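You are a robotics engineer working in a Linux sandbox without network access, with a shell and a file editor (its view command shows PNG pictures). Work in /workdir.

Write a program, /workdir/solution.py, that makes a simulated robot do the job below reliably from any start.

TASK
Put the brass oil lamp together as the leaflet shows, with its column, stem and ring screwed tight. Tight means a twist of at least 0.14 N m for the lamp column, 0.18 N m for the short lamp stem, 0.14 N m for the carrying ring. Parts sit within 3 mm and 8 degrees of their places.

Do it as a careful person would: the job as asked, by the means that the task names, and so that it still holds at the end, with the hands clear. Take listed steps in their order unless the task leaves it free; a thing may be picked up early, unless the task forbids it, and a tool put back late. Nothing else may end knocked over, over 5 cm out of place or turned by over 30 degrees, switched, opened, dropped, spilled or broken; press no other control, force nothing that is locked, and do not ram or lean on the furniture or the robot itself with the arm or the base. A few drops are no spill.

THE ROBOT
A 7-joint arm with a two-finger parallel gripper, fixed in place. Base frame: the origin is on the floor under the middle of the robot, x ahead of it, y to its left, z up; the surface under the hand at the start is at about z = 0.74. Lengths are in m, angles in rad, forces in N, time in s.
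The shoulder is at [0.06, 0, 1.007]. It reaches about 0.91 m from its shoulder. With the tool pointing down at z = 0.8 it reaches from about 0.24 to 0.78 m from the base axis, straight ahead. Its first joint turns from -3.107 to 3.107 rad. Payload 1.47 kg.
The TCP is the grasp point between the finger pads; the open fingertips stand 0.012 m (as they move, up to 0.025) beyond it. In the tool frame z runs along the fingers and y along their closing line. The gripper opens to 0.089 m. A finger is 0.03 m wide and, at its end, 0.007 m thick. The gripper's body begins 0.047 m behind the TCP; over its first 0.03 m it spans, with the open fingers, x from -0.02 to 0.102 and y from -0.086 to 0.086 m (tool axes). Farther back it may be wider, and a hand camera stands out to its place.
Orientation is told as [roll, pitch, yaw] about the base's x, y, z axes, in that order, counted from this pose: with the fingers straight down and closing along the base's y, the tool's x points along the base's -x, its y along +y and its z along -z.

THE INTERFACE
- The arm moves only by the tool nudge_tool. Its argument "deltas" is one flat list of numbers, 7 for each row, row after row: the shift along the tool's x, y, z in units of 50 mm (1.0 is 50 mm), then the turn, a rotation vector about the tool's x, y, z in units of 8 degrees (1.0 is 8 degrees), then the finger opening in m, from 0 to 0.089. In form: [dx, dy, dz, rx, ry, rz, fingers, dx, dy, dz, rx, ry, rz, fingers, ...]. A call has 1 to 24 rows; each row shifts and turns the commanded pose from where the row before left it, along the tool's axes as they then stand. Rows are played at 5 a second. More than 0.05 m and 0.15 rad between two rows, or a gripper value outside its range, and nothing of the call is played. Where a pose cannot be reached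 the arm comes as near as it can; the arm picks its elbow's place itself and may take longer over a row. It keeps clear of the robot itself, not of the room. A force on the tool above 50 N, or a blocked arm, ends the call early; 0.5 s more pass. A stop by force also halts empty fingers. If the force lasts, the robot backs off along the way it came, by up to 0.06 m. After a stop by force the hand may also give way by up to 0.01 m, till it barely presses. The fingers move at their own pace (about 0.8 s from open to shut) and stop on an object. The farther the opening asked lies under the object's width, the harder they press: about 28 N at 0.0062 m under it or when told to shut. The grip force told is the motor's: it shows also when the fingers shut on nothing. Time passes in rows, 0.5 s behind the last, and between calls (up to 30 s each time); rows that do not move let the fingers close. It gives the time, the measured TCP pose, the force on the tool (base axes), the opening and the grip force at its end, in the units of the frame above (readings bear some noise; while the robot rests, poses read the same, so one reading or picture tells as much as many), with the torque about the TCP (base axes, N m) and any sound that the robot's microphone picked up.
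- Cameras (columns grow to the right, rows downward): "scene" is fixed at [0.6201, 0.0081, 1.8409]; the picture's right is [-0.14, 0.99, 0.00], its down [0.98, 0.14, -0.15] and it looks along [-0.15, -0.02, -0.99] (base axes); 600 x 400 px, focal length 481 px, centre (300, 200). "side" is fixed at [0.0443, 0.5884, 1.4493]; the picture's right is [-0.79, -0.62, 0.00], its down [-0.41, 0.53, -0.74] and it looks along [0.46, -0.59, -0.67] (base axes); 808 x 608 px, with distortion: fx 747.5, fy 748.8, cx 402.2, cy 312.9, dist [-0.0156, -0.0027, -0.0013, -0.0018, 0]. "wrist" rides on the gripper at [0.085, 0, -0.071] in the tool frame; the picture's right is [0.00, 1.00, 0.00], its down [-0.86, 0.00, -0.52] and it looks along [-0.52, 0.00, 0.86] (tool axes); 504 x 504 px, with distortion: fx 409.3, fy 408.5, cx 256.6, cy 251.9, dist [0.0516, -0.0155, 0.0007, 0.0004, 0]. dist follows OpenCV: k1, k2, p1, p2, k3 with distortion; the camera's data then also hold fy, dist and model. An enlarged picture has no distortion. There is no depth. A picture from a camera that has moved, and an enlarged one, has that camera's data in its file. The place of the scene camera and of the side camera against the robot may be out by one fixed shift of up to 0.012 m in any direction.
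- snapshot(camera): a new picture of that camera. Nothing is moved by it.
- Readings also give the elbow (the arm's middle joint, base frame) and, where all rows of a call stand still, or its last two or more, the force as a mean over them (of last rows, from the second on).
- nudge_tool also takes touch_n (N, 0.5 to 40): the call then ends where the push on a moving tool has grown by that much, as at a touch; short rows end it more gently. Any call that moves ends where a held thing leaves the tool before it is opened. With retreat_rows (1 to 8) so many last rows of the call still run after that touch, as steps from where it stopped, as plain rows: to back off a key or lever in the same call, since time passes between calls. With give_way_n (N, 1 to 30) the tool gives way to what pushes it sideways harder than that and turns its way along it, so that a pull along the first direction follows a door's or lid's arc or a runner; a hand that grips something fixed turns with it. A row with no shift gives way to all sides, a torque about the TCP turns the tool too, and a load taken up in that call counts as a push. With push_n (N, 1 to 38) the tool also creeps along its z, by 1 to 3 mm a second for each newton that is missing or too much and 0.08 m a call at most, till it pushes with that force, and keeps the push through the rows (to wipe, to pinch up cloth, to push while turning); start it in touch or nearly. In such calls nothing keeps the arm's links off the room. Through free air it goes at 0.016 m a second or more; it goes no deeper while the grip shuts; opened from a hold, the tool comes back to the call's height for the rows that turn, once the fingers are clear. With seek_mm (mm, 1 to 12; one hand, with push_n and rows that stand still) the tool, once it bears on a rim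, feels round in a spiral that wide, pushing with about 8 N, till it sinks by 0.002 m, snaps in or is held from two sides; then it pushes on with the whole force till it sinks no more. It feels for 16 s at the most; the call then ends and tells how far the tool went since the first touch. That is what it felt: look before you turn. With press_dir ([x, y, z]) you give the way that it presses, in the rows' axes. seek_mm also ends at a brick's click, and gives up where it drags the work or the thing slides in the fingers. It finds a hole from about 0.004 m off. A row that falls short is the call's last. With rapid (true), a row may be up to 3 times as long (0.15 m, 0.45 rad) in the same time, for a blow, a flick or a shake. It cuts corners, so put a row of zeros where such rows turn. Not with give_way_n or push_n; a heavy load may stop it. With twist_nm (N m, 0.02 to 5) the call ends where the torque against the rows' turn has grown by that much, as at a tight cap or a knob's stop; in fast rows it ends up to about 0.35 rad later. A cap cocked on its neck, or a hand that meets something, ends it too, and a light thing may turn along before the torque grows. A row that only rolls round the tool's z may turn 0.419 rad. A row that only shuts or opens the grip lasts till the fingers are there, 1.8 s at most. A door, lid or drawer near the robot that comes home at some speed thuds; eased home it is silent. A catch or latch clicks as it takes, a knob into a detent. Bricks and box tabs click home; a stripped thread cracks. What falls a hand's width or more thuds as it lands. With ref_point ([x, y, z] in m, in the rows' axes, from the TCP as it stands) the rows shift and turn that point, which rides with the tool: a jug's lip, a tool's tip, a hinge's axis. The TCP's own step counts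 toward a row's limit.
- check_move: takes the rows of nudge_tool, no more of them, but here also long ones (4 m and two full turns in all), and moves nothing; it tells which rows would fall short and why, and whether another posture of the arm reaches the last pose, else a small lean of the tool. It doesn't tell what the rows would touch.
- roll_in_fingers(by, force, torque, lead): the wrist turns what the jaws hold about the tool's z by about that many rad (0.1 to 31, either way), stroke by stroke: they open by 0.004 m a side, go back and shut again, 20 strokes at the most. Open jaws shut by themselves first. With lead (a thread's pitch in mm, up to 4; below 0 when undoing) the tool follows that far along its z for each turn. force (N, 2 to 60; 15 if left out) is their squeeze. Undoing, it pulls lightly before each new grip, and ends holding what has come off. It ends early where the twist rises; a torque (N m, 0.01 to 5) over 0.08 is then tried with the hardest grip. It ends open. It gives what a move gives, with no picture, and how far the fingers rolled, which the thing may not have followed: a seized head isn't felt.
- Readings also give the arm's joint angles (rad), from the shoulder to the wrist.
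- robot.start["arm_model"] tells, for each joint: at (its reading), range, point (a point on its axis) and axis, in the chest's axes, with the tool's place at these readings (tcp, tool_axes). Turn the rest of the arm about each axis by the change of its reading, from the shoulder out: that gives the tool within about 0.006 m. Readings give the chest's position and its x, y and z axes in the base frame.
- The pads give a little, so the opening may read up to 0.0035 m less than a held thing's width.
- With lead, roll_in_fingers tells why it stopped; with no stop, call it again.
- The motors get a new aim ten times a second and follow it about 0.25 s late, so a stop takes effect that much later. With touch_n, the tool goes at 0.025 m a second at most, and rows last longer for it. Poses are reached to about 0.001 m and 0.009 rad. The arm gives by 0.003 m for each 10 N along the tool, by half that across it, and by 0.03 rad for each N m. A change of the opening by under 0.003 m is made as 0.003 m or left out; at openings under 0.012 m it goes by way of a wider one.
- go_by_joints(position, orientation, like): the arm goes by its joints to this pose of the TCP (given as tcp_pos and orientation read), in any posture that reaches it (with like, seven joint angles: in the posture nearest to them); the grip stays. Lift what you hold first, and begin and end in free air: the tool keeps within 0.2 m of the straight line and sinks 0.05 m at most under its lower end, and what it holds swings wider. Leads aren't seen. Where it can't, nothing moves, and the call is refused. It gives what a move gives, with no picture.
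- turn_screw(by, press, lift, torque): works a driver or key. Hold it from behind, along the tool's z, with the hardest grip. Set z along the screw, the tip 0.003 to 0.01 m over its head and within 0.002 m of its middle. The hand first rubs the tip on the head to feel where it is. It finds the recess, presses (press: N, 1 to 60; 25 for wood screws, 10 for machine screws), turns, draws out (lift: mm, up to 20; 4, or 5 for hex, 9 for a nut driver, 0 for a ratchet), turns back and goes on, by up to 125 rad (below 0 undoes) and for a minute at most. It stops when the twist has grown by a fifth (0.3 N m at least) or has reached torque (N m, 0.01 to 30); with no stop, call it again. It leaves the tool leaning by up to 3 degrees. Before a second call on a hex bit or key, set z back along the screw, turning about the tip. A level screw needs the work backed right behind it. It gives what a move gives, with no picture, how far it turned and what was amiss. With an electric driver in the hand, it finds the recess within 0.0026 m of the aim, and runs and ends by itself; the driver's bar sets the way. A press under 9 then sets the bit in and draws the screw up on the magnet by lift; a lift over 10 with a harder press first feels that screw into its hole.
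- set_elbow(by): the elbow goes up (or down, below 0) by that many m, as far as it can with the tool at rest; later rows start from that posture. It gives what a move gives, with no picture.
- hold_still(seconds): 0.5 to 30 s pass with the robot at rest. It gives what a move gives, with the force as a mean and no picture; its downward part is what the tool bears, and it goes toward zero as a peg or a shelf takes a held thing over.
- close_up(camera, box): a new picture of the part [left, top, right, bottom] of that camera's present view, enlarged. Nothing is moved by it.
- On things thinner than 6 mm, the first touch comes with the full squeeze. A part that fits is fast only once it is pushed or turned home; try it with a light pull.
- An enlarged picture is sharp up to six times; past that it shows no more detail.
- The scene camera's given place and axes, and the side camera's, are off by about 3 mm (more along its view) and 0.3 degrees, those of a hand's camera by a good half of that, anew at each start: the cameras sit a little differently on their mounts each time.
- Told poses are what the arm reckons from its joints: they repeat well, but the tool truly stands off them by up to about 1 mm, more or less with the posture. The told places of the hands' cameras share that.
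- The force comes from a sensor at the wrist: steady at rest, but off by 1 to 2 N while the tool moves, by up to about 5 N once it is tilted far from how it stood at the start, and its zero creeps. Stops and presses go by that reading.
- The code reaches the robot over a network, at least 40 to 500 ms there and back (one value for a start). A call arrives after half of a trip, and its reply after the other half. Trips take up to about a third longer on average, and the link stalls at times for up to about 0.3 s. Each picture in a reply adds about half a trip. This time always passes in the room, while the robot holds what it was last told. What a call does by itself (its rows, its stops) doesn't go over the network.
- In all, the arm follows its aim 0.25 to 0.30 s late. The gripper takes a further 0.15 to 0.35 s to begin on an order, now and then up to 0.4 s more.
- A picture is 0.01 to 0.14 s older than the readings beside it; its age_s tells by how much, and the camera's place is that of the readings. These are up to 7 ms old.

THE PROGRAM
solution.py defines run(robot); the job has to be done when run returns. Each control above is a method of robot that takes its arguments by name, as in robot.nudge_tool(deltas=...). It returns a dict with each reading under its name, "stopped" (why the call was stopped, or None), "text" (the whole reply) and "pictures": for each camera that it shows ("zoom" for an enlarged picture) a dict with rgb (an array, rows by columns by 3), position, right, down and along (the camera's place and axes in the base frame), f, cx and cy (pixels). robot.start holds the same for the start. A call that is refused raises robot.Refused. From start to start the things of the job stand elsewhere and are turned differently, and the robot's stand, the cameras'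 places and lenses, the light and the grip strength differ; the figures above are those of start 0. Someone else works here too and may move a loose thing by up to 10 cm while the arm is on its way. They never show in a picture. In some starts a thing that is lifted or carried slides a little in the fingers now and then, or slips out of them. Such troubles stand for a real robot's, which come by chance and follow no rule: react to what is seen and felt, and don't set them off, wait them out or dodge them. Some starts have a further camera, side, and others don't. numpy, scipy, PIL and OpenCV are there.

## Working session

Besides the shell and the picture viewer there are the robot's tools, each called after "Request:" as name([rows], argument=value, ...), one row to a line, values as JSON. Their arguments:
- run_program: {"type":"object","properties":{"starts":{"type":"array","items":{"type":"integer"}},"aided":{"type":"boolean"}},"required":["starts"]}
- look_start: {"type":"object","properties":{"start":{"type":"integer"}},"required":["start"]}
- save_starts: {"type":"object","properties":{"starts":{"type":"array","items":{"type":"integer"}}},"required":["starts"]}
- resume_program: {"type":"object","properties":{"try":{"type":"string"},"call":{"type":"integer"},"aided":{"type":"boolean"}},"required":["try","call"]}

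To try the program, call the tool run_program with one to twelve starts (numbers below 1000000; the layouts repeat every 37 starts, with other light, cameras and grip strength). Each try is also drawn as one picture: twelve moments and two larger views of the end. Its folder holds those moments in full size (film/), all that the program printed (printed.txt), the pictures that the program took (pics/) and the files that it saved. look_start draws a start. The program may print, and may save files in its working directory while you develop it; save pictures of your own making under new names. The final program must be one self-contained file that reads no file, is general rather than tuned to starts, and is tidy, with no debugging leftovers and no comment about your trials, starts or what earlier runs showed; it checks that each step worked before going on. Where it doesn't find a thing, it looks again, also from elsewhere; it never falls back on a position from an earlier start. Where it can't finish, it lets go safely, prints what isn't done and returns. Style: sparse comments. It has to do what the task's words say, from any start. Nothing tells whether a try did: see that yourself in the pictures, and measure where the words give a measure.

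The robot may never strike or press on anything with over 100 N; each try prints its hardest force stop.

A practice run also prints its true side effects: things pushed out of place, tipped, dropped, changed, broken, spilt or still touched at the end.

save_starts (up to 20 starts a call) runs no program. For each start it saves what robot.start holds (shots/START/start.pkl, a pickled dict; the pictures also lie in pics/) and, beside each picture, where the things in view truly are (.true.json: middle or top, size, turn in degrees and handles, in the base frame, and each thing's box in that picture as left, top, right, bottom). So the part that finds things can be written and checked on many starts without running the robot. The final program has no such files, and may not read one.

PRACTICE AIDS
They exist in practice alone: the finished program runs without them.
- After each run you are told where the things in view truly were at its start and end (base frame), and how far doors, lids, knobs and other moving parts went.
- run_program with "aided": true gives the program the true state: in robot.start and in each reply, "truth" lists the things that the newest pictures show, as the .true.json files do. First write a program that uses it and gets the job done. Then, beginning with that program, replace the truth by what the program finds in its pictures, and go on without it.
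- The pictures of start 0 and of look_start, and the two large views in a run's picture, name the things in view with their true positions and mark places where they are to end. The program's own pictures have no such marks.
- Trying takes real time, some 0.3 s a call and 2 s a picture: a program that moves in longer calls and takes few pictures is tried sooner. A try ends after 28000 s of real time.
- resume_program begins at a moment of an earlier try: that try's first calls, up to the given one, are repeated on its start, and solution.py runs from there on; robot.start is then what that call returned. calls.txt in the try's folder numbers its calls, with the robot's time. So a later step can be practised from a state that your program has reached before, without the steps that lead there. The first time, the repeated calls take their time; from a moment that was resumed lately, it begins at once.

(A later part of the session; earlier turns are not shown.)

```bash
cd /workdir && sed -n 1,700p solution.py
```

```text
"""Assembles the brass oil lamp: finds the parts, fits them in the leaflet's order and screws them tight."""
import contextlib
import itertools

import cv2
import numpy as np
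from scipy.optimize import linear_sum_assignment
from scipy.spatial import ConvexHull, cKDTree
from scipy.spatial.transform import Rotation

MM = 0.001
DEG = np.pi / 180
TABLE = 0.74
X, Y, Z = np.eye(3)
DOWN = np.diag([-1.0, 1.0, -1.0, 1.0])
inverse = np.linalg.inv


class Setback(Exception):
    """A step did not work."""


class Missing(Setback):
    """A part is nowhere on the table."""


# ---------------------------------------------------------------- poses

def unit(v):
    v = np.asarray(v, float)
    return v / (np.linalg.norm(v, axis=-1, keepdims=True) + 1e-12)


def pose(R=np.eye(3), p=(0, 0, 0)):
    T = np.eye(4)
    T[:3, :3], T[:3, 3] = R, p
    return T


def shift(p):
    return pose(p=p)


def turn(v):
    return pose(cv2.Rodrigues(np.asarray(v, float))[0])


def rotvec(T):
    return Rotation.from_matrix(T[..., :3, :3]).as_rotvec()


def apply(T, points):
    return np.asarray(points) @ T[:3, :3].T + T[:3, 3]


def frame(z, x_hint, p):
    z = unit(z)
    x = unit(x_hint - np.dot(x_hint, z) * z)
    return pose(np.c_[x, np.cross(z, x), z], p)


def about(point, motion):
    return shift(point) @ motion @ shift(-np.asarray(point))


def heading(v):
    return np.arctan2(v[1], v[0])


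def level(angle):
    return np.array([np.cos(angle), np.sin(angle), 0.0])


def slanted(lean, angle):
    """The direction that leans so far from straight down, toward this heading."""
    return np.sin(lean) * level(angle) - np.cos(lean) * Z


def swung(a, b):
    """The least turn that takes direction a to b."""
    axis = np.cross(a, b)
    return turn(unit(axis) * np.arctan2(np.linalg.norm(axis), a @ b))


def wrap(angle, period=2 * np.pi):
    return (angle + period / 2) % period - period / 2


def circle(n):
    return np.arange(n) * 2 * np.pi / n


# ---------------------------------------------------------------- shapes

class Shape:
    """Convex pieces for masks, rays and clearance, and edge samples for fitting. Built in mm."""

    def __init__(self, colour='brass', step=1.0, grain=3.0):
        self.colour, self.step, self.grain = colour, step, grain
        self.pieces, self.samples = [], []

    def edge(self, at, points, tangent, face_a, face_b, sharp):
        R = at[:3, :3].T
        vectors = [np.broadcast_to(v, points.shape) @ R for v in (tangent, face_a, face_b)]
        self.samples.append(np.c_[apply(at, points) * MM, np.hstack(vectors), np.full(len(points), sharp)])

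    def stations(self, a, b):
        n = max(1, int(np.linalg.norm(b - a) / self.step))
        return a + (np.arange(n)[:, None] + 0.5) / n * (b - a)

    def lathe(self, profile, at=np.eye(4), creases=True, solid=True):
        """A body of revolution; the profile (r, z) runs with the solid on its left."""
        def swept(v, angles):
            return np.c_[v[0] * np.cos(angles), v[0] * np.sin(angles), np.full(len(angles), v[1])]

        profile = np.array(profile, float)
        runs = unit(np.diff(profile, axis=0))
        faces = runs[:, ::-1] * [1, -1]
        for i, (a, b) in enumerate(zip(profile, profile[1:])):
            if i:
                angles = circle(int(2 * np.pi * a[0] / self.step) + 4)
                bend = np.arcsin(np.clip(runs[i] @ -faces[i - 1], -1, 1))
                sharp = np.sign(bend) * (1 + (creases and abs(bend) > 0.6))
                self.edge(at, swept(a, angles), swept((1, 0), angles + np.pi / 2),
                          swept(faces[i - 1], angles), swept(faces[i], angles), sharp)
            if b[1] != a[1]:
                angles, half = circle(48), np.pi / 48
                for p in self.stations(a, b):
                    self.edge(at, swept(p, angles), swept(runs[i], angles),
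                              swept(faces[i], angles - half), swept(faces[i], angles + half), 1)
            if solid and b[1] > a[1]:
                angles = circle(12 if max(a[0], b[0]) < 10 else 24)
                self.pieces.append(apply(at, np.r_[swept(a, angles), swept(b, angles)]) * MM)
        return self

    def rod(self, a, b, radius):
        a, b = np.array(a, float), np.array(b, float)
        at = frame(b - a, unit([1, 2, 3]), a)
        return self.lathe([(radius, 0), (radius, np.linalg.norm(b - a))], at)

    def prism(self, outline, low, high, at=np.eye(4), hole=False):
        """An outline (x, y), counter-clockwise, drawn out along z; a hole only has its top rim."""
        corners = np.c_[outline, np.zeros(len(outline))]
        runs = unit(np.roll(corners, -1, 0) - corners)
        faces = np.cross(runs, Z) * (-1 if hole else 1)
        for i, a in enumerate(corners):
            along = self.stations(a, corners[(i + 1) % len(corners)])
            self.edge(at, along + high * Z, runs[i], faces[i], Z, 2)
            if not hole:
                self.edge(at, along + low * Z, runs[i], faces[i], -Z, 2)
                self.edge(at, self.stations(a + low * Z, a + high * Z), Z, faces[i - 1], faces[i], 2)
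        if not hole:
            self.pieces.append(apply(at, np.r_[corners + low * Z, corners + high * Z]) * MM)
        return self

    def box(self, xs, ys, zs, at=np.eye(4), hole=False):
        return self.prism([(xs[0], ys[0]), (xs[1], ys[0]), (xs[1], ys[1]), (xs[0], ys[1])], *zs, at, hole)

    def done(self):
        hulls = [ConvexHull(piece) for piece in self.pieces]
        planes = [np.unique(hull.equations.round(6), axis=0) for hull in hulls]
        self.planes = np.vstack(planes)
        self.firsts = np.cumsum([0] + [len(p) for p in planes[:-1]])
        self.corners = np.vstack(self.pieces)
        self.centre = (self.corners.min(0) + self.corners.max(0)) / 2
        self.radius = np.linalg.norm(self.corners - self.centre, axis=1).max()
        self.samples = np.vstack(self.samples)
        self.samples = np.random.default_rng(0).permutation(self.samples[self.depth(self.samples[:, :3]) < 0.2 * MM])
        points = [self.corners]
        for a, b, c in np.vstack([hull.points[hull.simplices] for hull in hulls]):
            n = int(max(map(np.linalg.norm, (b - a, c - a, c - b))) / (self.grain * MM)) + 1
            i, j = np.tril_indices(n + 1)
            points.append(a + np.outer(i - j, b - a) / n + np.outer(j, c - a) / n)
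        points = np.vstack(points)
        points = points[np.unique(np.round(points / (self.grain * MM)), axis=0, return_index=True)[1]]
        self.points = points[self.depth(points) < 1.0 * MM]
        return self

    def depth(self, points):
        """How deep points lie inside the shape."""
        gaps = points @ self.planes[:, :3].T + self.planes[:, 3]
        return -np.maximum.reduceat(gaps, self.firsts, axis=1).min(1)

    def hides(self, points, eye):
        gaps = points @ self.planes[:, :3].T + self.planes[:, 3] + 0.15 * MM
        slopes = (eye - points) @ self.planes[:, :3].T + 1e-12
        crossings = -gaps / slopes
        enter = np.maximum.reduceat(np.where(slopes < 0, crossings, 0), self.firsts, axis=1)
        leave = np.minimum.reduceat(np.where(slopes > 0, crossings, 1), self.firsts, axis=1)
        return (np.maximum(enter, 0) < np.minimum(leave, 1)).any(1)

    def outline(self, eye):
        """Edge samples facing the eye: points, normals across the line of sight, and which are silhouette."""
        s = self.samples
        sight = eye - s[:, :3]
        a, b = (sight * s[:, 6:9]).sum(1) > 0, (sight * s[:, 9:12]).sum(1) > 0
        rim = (a != b) & (s[:, 12] > 0)
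        keep = rim | (a & b & (abs(s[:, 12]) == 2))
        s, sight, rim = s[keep], unit(sight[keep]), rim[keep]
        across = np.cross(s[:, 3:6], sight)
        keep = np.linalg.norm(across, axis=1) > 0.35
        across = unit(across) * np.sign((across * (s[:, 6:9] + s[:, 9:12])).sum(1))[:, None]
        return s[keep, :3], across[keep], rim[keep]


UPRIGHT = turn(90 * DEG * X)
CUPS = [shift(78 * MM * level(angle)) for angle in circle(4) + 45 * DEG]
SLOTS = [turn(angle * Z) @ shift(66 * MM * X) @ turn(90 * DEG * Z) for angle in circle(2)]


def font_shape():
    s = Shape().lathe([(0, 0), (14, 0), (27, 5), (37, 14.5), (40, 21), (40, 34.3), (36.9, 34.3), (36.9, 30)])
    s.lathe([(8, 12), (8, 34.3), (4.4, 34.3), (4.4, 30)])
    for cup in CUPS:
        u = unit(cup[:3, 3])
        s.rod(34 * u + 12.5 * Z, 58 * u + 9.5 * Z, 6).rod(58 * u + 9.5 * Z, 78 * u + 14 * Z, 6)
        s.lathe([(5.8, 15.3), (8.5, 21.5), (8.5, 36.3), (5.4, 36.3), (5.4, 30)], shift(78 * u))
    for at in (np.eye(4), turn(np.pi * Z)):
        s.box((38, 60), (-4, 4), (19, 22), at).box((60.1, 71.9), (-9.4, 9.4), (15, 36.2), at)
        s.box((63, 69), (-6.5, 6.5), (15, 36.2), at, hole=True)
    s.done()
    reach = np.linalg.norm(s.points[:, :2], axis=1)
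    s.points[(reach > 8.1 * MM) & (reach < 36 * MM) & (s.points[:, 2] > 24 * MM), 2] = 24 * MM  # room in the bowl
    return s


def ring_shape():
    s = Shape().lathe([(4.3, 3), (4.3, 0), (10.9, 0), (10.9, 15), (6.8, 20), (0, 20)])
    at = shift(42 * Z) @ UPRIGHT
    section = [(19.8 + 3.8 * np.cos(a), 3.8 * np.sin(a)) for a in np.arange(18) * np.pi / 8]
    s.lathe(section, at, creases=False, solid=False)
    for angle in circle(24):
        ends = [r * level(angle + side) + z * Z for side in (0, np.pi / 12) for r, z in section[:16:2]]
        s.pieces.append(apply(at, ends) * MM)
    return s.done()


def shade_shape():
    half = [(6.4, 30.5), (19, 39), (27, 54), (28, 86), (14, 87)]
    s = Shape(grain=2.0).box((-5.6, 5.6), (-2.7, 2.7), (0, 36))
    return s.prism(half + [(0, 95)] + [(-x, z) for x, z in half[::-1]], -0.9, 0.9, UPRIGHT).done()


def block_shape(length, width, height, pegs=()):
    s = Shape('wood', 4.0, 5.0).box((-length / 2, length / 2), (-width / 2, width / 2), (0, height))
    for x in pegs:
        s.rod((x, 0, height), (x, 0, 23), 3.5)
    return s.done()


def leaflet_shape():
    """Its origin is the middle of its front edge, and x points behind it."""
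    s = Shape('paper', 10.0, 10.0).box((0, 3), (-210, 210), (0, 297), turn(27 * DEG * Y) @ shift(1.5 * Z))
    return s.box((10, 193), (-210, 210), (0, 3)).done()


SHAPES = {
    'foot': Shape(step=2.0, grain=5.0).lathe(
        [(0, 0), (74, 0), (74, 5.1), (50, 14), (26, 22), (18, 25.4), (18, 32.1), (3.9, 32.1), (3.9, 43), (2.9, 44),
         (0, 44)]).done(),
    'column': Shape().lathe(
        [(4.3, 3), (4.3, 0), (14.8, 0), (14.8, 15), (10.6, 18), (16.3, 26), (17.3, 32), (13.8, 42), (9.8, 50),
         (15.9, 55), (15.9, 60), (3.8, 60), (3.8, 124.6), (2.8, 125.6), (0, 125.6)]).done(),
    'font': font_shape(),
    'lid': Shape().lathe(
        [(0, 0), (36, 0), (41, 1.5), (41, 2.4), (12, 8.3), (12, 19.3), (11, 20.3), (4.4, 20.3), (4.4, 17)]).done(),
    'stem': Shape().lathe(
        [(4.3, 3), (4.3, 0), (12.35, 0), (12.35, 15), (8.8, 18), (13.35, 26), (11.8, 33), (7.8, 42), (10.9, 46),
         (10.9, 50.1), (3.7, 50.1), (3.7, 61), (2.7, 62), (0, 62)]).done(),
    'ring': ring_shape(),
    'wick holder': Shape('small brass', 0.6, 2.0).lathe(
        [(0, 0), (2.9, 0), (3.9, 1), (3.9, 12), (7.5, 12), (7.5, 24), (3.2, 26.3), (3.2, 35), (2.3, 37),
         (0, 37)]).done(),
    'shade': shade_shape(),
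    'shade block': block_shape(140, 50, 22),
    'peg board': block_shape(220, 60, 12, (-75, 0, 75)),
    'wick block': block_shape(170, 44, 19),
    'leaflet': leaflet_shape(),
}
ROUND = ('foot', 'column', 'lid', 'stem', 'wick holder')


class Thing:
    def __init__(self, kind, T):
        self.kind, self.shape, self.T = kind, SHAPES[kind], T
        self.fitted = self.tight = self.checked = False

    @property
    def centre(self):
        return apply(self.T, self.shape.centre)

    @property
    def points(self):
        return apply(self.T, self.shape.points)

    @property
    def upright(self):
        return self.T[2, 2] > 0.95

    @property
    def rolls(self):
        return self.kind in ROUND and not self.upright

    @property
    def flat(self):
        return self.kind == 'shade' and abs(self.T[2, 1]) > 0.99 and self.centre[2] < TABLE + 4 * MM

    @property
    def aloft(self):
        return self.centre[2] > TABLE + 0.08


# ---------------------------------------------------------------- the hand's shape

def fingertip(width):
    """How far the fingertips stand beyond the TCP at this opening."""
    return np.interp(width / MM, [0, 15, 30, 50, 70, 89], [24, 25, 24.5, 22.5, 18.5, 12]) * MM


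def hand_boxes(width):
    """The hand as boxes (x, y and z limits) in the tool frame; the first four are the fingers."""
    h, t = width / MM / 2, fingertip(width) / MM
    finger = [(-15, 15, h, h + 7, t - 40, t), (-9, 9, h, h + 13, t - 45, t - 9),
              (-14, 14, h + 2, h + 18, t - 60, t - 40), (-8, 8, h, h + 32, t - 75, t - 55),
              (-8, 8, h, h + 52, t - 100, t - 64)]
    boxes = [box for a, b, c, d, e, f in finger for box in ((a, b, c, d, e, f), (a, b, -d, -c, e, f))]
    boxes += [(-27, 27, -52, 52, -90, -46), (-40, 40, -53, 53, -180, -80), (-59, -30, -20, 20, -121, -78),
              (71, 111, -16, 16, -102, -61), (30, 82, -12, 12, -132, -83), (-44, 44, -56, 44, -290, -180)]
    return np.array(boxes, float).reshape(-1, 3, 2) * MM


BOX_CORNERS = np.array(list(itertools.product((0, 1), repeat=3)))


def box_corners(boxes):
    return boxes[:, np.arange(3), BOX_CORNERS]


def box_distance(boxes, points, limit=0.03):
    """The least distance of any point from any box, up to a limit; below zero inside one."""
    points = np.ascontiguousarray(points.T)
    for group in (boxes[:10], boxes[10:]):
        if len(group):
            inside = (points > group[..., 0].min(0)[:, None] - limit) & (points < group[..., 1].max(0)[:, None] + limit)
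            near = points[:, inside[0] & inside[1] & inside[2]]
            out = np.array([np.maximum(group[:, k, :1] - near[k], near[k] - group[:, k, 1:]) for k in range(3)])
            most = out.max(0)
            close = most < limit
            distances = np.linalg.norm(np.maximum(out[:, close], 0), axis=0) + np.minimum(most[close], 0)
            limit = distances.min(initial=limit)
    return limit


# ---------------------------------------------------------------- pictures

class Picture:
    def __init__(self, rgb, C, f, cx, cy, seen=None):
        self.rgb, self.C, self.f, self.middle = rgb, C, f, np.array([cx, cy]) - 0.5
        self.seen = np.ones(rgb.shape[:2], np.uint8) if seen is None else seen
        self.blurred, self.cluttered = {}, False

    @property
    def eye(self):
        return self.C[:3, 3]

    def project(self, points):
        v = (np.asarray(points) - self.eye) @ self.C[:3, :3]
        return np.clip(self.middle + self.f * v[..., :2] / np.maximum(v[..., 2:], 0.01), -2e4, 2e4)

    def on_plane(self, pixels, height):
        v = (np.asarray(pixels, float) - self.middle) / self.f
        ray = v @ self.C[:3, :2].T + self.C[:3, 2]
        return self.eye + ray * (height - self.eye[2]) / np.minimum(ray[..., 2:], -0.2)
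< truncated lines 374-426 >
...n ramp(yellow, 0.08, 0.18) * ramp(-yellow, -0.54, -0.42) * ramp(red, 0.0, 0.06)
    if colour == 'table':
        return ramp(-red, 0.03, 0.09) * ramp(-yellow, -0.3, -0.2)
    return ramp(np.minimum(r, b), 70, 105) * ramp(-abs(yellow), -0.2, -0.12) * ramp(red, -0.09, -0.05)


# ---------------------------------------------------------------- fitting edges

def edge_clues(pic, thing, others, reach):
    """Sample points of a thing's edges, their normals, and the picture's steps across them within reach."""
    points, across, rim = thing.shape.outline(apply(inverse(thing.T), pic.eye))
    points, across = apply(thing.T, points), across @ thing.T[:3, :3].T
    keep = np.flatnonzero(pic.shows(points))[:600]
    sight = unit(thing.centre - pic.eye)
    for other in dict.fromkeys([thing, *others]):
        aside = np.linalg.norm(np.cross(other.centre - pic.eye, sight))
        if len(keep) and aside < thing.shape.radius + other.shape.radius:
            back = inverse(other.T)
            probe = points[keep] + 0.2 * MM * across[keep] * rim[keep, None]
            keep = keep[~other.shape.hides(apply(back, probe), apply(back, pic.eye))]
    if len(keep) < 8:
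        return None
    points, across, rim = points[keep], across[keep], rim[keep]
    pixel = np.median((points - pic.eye) @ pic.C[:3, 2]) / pic.f
    step = max(reach / 16, 0.6 * pixel)
    n = int(reach / step) + 6
    offsets = np.arange(-n, n + 1) * step
    uv = pic.project(points[:, None] + offsets[:, None] * across[:, None]).astype(np.float32)
    strip = cv2.remap(pic.smooth(0.7 * step / pixel), uv, None, cv2.INTER_LINEAR, borderMode=cv2.BORDER_REPLICATE)
    seen = cv2.remap(pic.seen, uv, None, cv2.INTER_NEAREST)
    slope = np.linalg.norm(strip[:, 2:] - strip[:, :-2], axis=2)
    before, slope, after = slope[:, 2:-4], slope[:, 3:-3], slope[:, 4:-2]
    peak = (slope > before) & (slope >= after) & (seen[:, 4:-4] > 0)
    places = offsets[4:-4] + step * 0.5 * (after - before) / np.maximum(2 * slope - before - after, 1e-3) * peak
    like = likeness(strip, thing.shape.colour)
    drop = like[:, :-8] - like[:, 8:]
    contrast = slope / (np.linalg.norm(strip[:, 4:-4], axis=2) + 40)
    strength = contrast ** 2 / (contrast ** 2 + 0.07 ** 2)
    strength *= peak * np.where(rim[:, None], np.clip(0.3 + 0.7 * drop, 0.3 if pic.cluttered else 0.03, 1), 0.3)
    return points, across, rim, places, strength, pixel


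def twist_rows(points, across, centre, axes):
    return np.c_[across @ axes, np.cross(points - centre, across) @ axes]


def moved(T, twist, centre, axes):
    return shift(axes @ twist[:3]) @ about(centre, turn(axes @ twist[3:6])) @ T


def fit(pics, things, slack, others=(), reach=5 * MM, axes=np.eye(3), lens=None):
    """Moves things, as one body, onto their edges in the pictures; gives how well these bear them out.

    slack is how far they may be off along and about the axes. With lens, the same for the hand camera's
    mount, the pictures' cameras are corrected too.
    """
    prior = 1 / np.square(np.r_[slack, [] if lens is None else lens])
    total = np.zeros(len(prior))
    for span in [max(reach / 1.7 ** i, 0.9 * MM) for i in range(int(np.log(reach / MM) / np.log(1.7)) + 3)]:
        centre, views = things[0].centre, []
        for pic, thing in itertools.product(pics, things):
            clues = edge_clues(pic, thing, [*things, *others], span)
            if clues:
                rows = twist_rows(*clues[:2], centre, axes)
                if lens is not None:
                    rows = np.c_[rows, -twist_rows(*clues[:2], pic.eye, pic.C[:3, :3])]
                views.append((rows, *clues[3:]))
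        change = np.zeros(len(prior))
        for narrow in (0.5, 0.5, 0.4, 0.4, 0.3, 0.3, 0.25, 0.25):
            H, g = np.diag(prior), -prior * total
            for rows, places, strength, pixel in views:
                sigma = max(narrow * span, 0.8 * pixel)
                pull = strength * np.exp(-0.5 * ((places - (rows @ change)[:, None]) / sigma) ** 2)
                mass = pull.sum(1) + 1e-9
                weight = mass / (mass + 0.15) * min(0.3, 60 / len(rows)) / sigma ** 2
                H = H + (rows.T * weight) @ rows
                g = g + rows.T @ (weight * (pull * places).sum(1) / mass)
            change = np.linalg.solve(H, g)
        total += change
        for thing in things:
            thing.T = moved(thing.T, change, centre, axes)
        if lens is not None:
            for pic in pics:
                pic.C = pic.C @ shift(change[6:9]) @ turn(change[9:])
    return support(pics, things, others)


def support(pics, things, others=()):
    """The share of the things' silhouette that lies on a step in the pictures; nan if too little is in view."""
    hits = []
    for pic, thing in itertools.product(pics, things):
        clues = edge_clues(pic, thing, [*things, *others], 1.5 * MM)
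        if clues:
            _, _, rim, places, strength, pixel = clues
            near = abs(places) < max(0.5 * MM * thing.shape.step ** 0.7, 1.2 * pixel)
            hits.extend(ramp((strength * near).max(1), 0.03, 0.2)[rim | pic.cluttered])
    return np.mean(hits) if len(hits) > 20 else np.nan


# ---------------------------------------------------------------- finding things

CELL = 1.25 * MM
PLANE = TABLE + 0.012
TABLE_COLOUR = np.array([68, 93, 82])
INVENTORY = {'leaflet': 1, 'shade block': 1, 'peg board': 1, 'wick block': 1, 'foot': 1, 'font': 1, 'lid': 1,
             'column': 1, 'stem': 1, 'ring': 1, 'shade': 2, 'wick holder': 4}
LYING = {'column': 93, 'stem': 88, 'ring': 99, 'wick holder': 90, 'shade': 91.5}
PERIOD = {'font': np.pi, 'shade block': np.pi, 'peg board': np.pi, 'wick block': np.pi, 'leaflet': 2 * np.pi}


def on_table(kind, T):
    """The pose T, raised or lowered till the thing rests on the table."""
    return shift((TABLE - apply(T, SHAPES[kind].corners)[:, 2].min()) * Z) @ T


def rest_poses(kind):
    """The ways a thing can rest, round the origin, each with the angle after which it looks the same."""
    poses = [] if kind in ('ring', 'shade') else [(np.eye(4), PERIOD.get(kind, 0))]
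    if kind in LYING:
        poses.append((turn(LYING[kind] * DEG * X) @ shift(-SHAPES[kind].centre), 2 * np.pi))
    if kind == 'shade':
        poses.append((turn(68.4 * DEG * Y) @ shift(-SHAPES[kind].centre), 2 * np.pi))
    return [(on_table(kind, T), period) for T, period in poses]


def shades_in(block):
    return [Thing('shade', block.T @ shift((x * MM, 0, 6 * MM))) for x in (-45, 45)]


def plan_view(pics):
    """Pictures taken from one place, redrawn as one that looks straight down on the table, in standard light."""
    eye = pics[0].eye
    rims = np.vstack([pic.on_plane(BOX_CORNERS[:4, 1:] * pic.seen.shape[::-1], PLANE) for pic in pics])[:, :2]
    low, high = np.maximum(rims.min(0), (-0.1, -0.95)), np.minimum(rims.max(0), (1.15, 0.95))
    rows, columns = np.maximum((high - low) / CELL, 8).astype(int)
    view = Picture(np.zeros((rows, columns, 3), np.uint8), pose(np.c_[Y, X, -Z], eye), (eye[2] - PLANE) / CELL,
                   *((eye[:2] - low) / CELL)[::-1], seen=np.zeros((rows, columns), np.uint8))
    grid = view.on_plane(np.dstack(np.meshgrid(np.arange(columns), np.arange(rows))), PLANE).astype(np.float32)
    for pic in pics:
        uv = pic.project(grid).astype(np.float32)
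        seen = cv2.remap(pic.seen, uv, None, cv2.INTER_NEAREST) > 0
        rgb = cv2.remap(pic.smooth(0.4 * pic.f / view.f), uv, None, cv2.INTER_LINEAR, borderMode=cv2.BORDER_REPLICATE)
        view.rgb[seen], view.seen[seen] = rgb[seen], 1
    table = view.rgb[(likeness(view.rgb, 'table') > 0.5) & (view.seen > 0)]
    if len(table) > 0.05 * view.seen.sum():
        gains = TABLE_COLOUR / (np.median(table, 0) + 1)
        view.rgb = np.clip(view.rgb * np.clip(np.sqrt(gains * gains[1]), 0.7, 1.8), 0, 255).astype(np.uint8)
    return view


def table_mask(view):
    green = ((likeness(view.rgb, 'table') > 0.5) & (view.seen > 0)).astype(np.uint8)
    n, labels, stats, _ = cv2.connectedComponentsWithStats(cv2.morphologyEx(green, cv2.MORPH_OPEN, disc(6)))
    mask = np.zeros_like(green)
    if n > 1:
        large = np.flatnonzero(stats[1:, 4] > 0.05 * stats[1:, 4].max()) + 1
        fill(mask, np.argwhere(np.isin(labels, large)[::3, ::3])[:, ::-1] * 3.0)
    return mask


def table_margins(view, things, places):
    """How far these places lie inside the part of the table that is seen to be bare, or to bear these things."""
    top = (likeness(view.rgb, 'table') > 0.5) & (view.seen > 0)
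    for thing in things:
        top |= (grow(view.mask(thing.shape.pieces, thing.T), 8) > 0) & (thing.kind != 'leaflet')
    top = cv2.morphologyEx(np.pad(top, 12).astype(np.uint8), cv2.MORPH_CLOSE, disc(5))
    inside = cv2.distanceTransform(top, cv2.DIST_L2, 3) * CELL
    return cv2.remap(inside, (view.project(places[None]) + 12).astype(np.float32), None, cv2.INTER_NEAREST)[0]


def match(view, evidence, kind, T, reach):
    """Slides a thing's silhouette over the evidence by up to reach (cells); gives gain, quality and pose."""
    shape = SHAPES[kind]
    outlines = [view.project(apply(T, piece)) for piece in shape.pieces]
    corner = np.floor(np.vstack(outlines).min(0)).astype(int) - 5
    body = np.zeros((np.vstack(outlines).max(0).astype(int) + 7 - corner)[::-1], np.uint8)
    for outline in outlines:
        fill(body, outline - corner)
    kernel = (body - 0.4 * (grow(body, 4) - grow(body, 1))).astype(np.float32)
    offset = np.float32([[1, 0, reach[0] - corner[0]], [0, 1, reach[1] - corner[1]]])
    window = cv2.warpAffine(evidence, offset, (body.shape[1] + 2 * int(reach[0]), body.shape[0] + 2 * int(reach[1])))
    _, gain, _, at = cv2.minMaxLoc(cv2.matchTemplate(window, kernel, cv2.TM_CCORR))
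    du, dv = (np.array(at) - reach) * CELL
    T = shift((dv, du, 0)) @ T
    if kind == 'wick holder':
        wick, brass = (cv2.getRectSubPix(view.rgb, (n, n), view.project(apply(T, z * MM * Z)).tolist())
                       for n, z in ((4, 33), (10, 19)))
        white, yellow = likeness(wick, 'paper').mean(), ramp(yellowness(brass), 0.2, 0.36).mean()
        gain *= (0.3 + 0.7 * ramp(white, 0, 0.5)) * ramp(yellow, 0.1, 0.4)
    return gain, gain / abs(kernel).sum(), T


def best_match(view, evidence, kind, box):
    left, top, width, height = box
    middle = view.on_plane((left + width / 2, top + height / 2), PLANE) * [1, 1, 0]
    reach = np.array([width, height]) // 2 + 2
    results = []
    for rest, period in rest_poses(kind):
        angles = np.arange(0, period, 10 * DEG) if period else [0]
        if kind == 'leaflet':
            angles = heading(middle) + np.arange(-70, 71, 7) * DEG
        gain, quality, T = max((match(view, evidence, kind, shift(middle) @ turn(a * Z) @ rest, reach) for a in angles),
                               key=lambda result: result[0])
        for step in (4, 2, 1):
            centre = apply(T, SHAPES[kind].centre)
            turns = [about(centre, turn(a * DEG * Z)) @ T for a in ((-step, 0, step) if period else (0,))]
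            gain, quality, T = max((match(view, evidence, kind, T, np.array([12, 12])) for T in turns),
                                   key=lambda result: result[0])
        results.append((quality if kind == 'wick holder' else gain * quality * (gain > 0), quality, T))
    return max(results, key=lambda result: result[0])


def find(view, wanted, known):
    """Finds the wanted kinds of things in a plan view, leaving out what the known things account for."""
    found, table = [], grow(table_mask(view), 8)
    for colour in ('paper', 'wood', 'brass', 'small brass'):
        kinds = [kind for kind in wanted if SHAPES[kind].colour == colour]
        if not kinds:
            continue
        like = likeness(view.rgb, colour)
        neutral = likeness(view.rgb, 'paper' if 'brass' in colour else 'brass')
        evidence = (like - (1 - like) * (1 - neutral)) * view.seen * table
        for thing in known + found:
            covered = grow(view.mask(thing.shape.pieces, thing.T), 3) > 0
            if thing.shape.colour != 'wood' or colour == 'wood':
                evidence[covered] = 0
            elif colour == 'small brass':
                evidence[covered] = likeness(view.rgb[covered], 'brass') * 2 - 1
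        solid = cv2.morphologyEx((evidence > 0.3).astype(np.uint8), cv2.MORPH_OPEN, disc(1))
        n, labels, stats, _ = cv2.connectedComponentsWithStats(grow(solid, 4))
        areas = np.bincount(labels[solid > 0], minlength=n) * CELL ** 2
        options = {}
        while kinds:
            for blob, kind in itertools.product(range(1, n), set(kinds)):
                if (blob, kind) not in options and areas[blob] > 0.2 * SHAPES[kind].radius ** 2:
                    options[blob, kind] = best_match(view, evidence, kind, stats[blob, :4])
            good = {key: gain for key, (gain, quality, _) in options.items()
                    if quality > (0.1 if colour == 'paper' else 0.4)}
            gains = np.array([[good.get((blob, kind), 0) for kind in kinds] for blob in range(n)])
            if not gains.any():
                break
            blob, i = max(zip(*linear_sum_assignment(gains, maximize=True)), key=lambda pair: gains[pair])
            kind = kinds.pop(i)
            found.append(Thing(kind, options[blob, kind][2]))
            taken = grow(view.mask(found[-1].shape.pieces, found[-1].T), 2) > 0
            evidence[taken] = np.minimum(evidence[taken], 0)
            areas -= np.bincount(labels[taken & (solid > 0)], minlength=n) * CELL ** 2
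            touched = set(labels[grow(taken.astype(np.uint8), 60) > 0]) | {blob}
            options = {key: result for key, result in options.items() if key[0] not in touched}
    return found


# ---------------------------------------------------------------- kinematics and clearance

# Balls round the arm: the joint they are measured from, the two joint axes they lie along, and how far (mm).
BALL = 0.05
LINK_BALLS = [(3, [3, 2], [(-50, 0), (0, 0), (40, 0), (30, -50), (0, -100)]),
              (3, [3, 4], [(-50, 50), (-40, 100), (-20, 150)]),
              (4, [3, 4], [(-35, -290), (0, -250), (0, -210), (0, -170)]),
              (4, [5, 4], [(0, -130), (0, -85), (0, -45), (-35, -90), (-45, -50), (-45, -5), (-10, 0), (22, 0)]),
              (6, [5, 6], [(5, -55), (8, -90)])]


class Chain:
    """The arm's kinematics, for many postures at once."""

    def __init__(self, start):
        model, chest = start['arm_model'], np.array(start['chest position'])
        self.rest, self.pivots, self.axes = np.array(model['at']), chest + model['point'], unit(model['axis'])
        self.low, self.high = (np.array(model['range']) + [0.12, -0.12]).T
        self.tool = pose(Rotation.from_matrix(np.transpose(model['tool_axes'])).as_matrix(), chest + model['tcp'])
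        self.cross = np.array([np.cross(np.eye(3), axis) for axis in self.axes])
        self.shoulder = self.pivots[0]

    def forward(self, Q):
```

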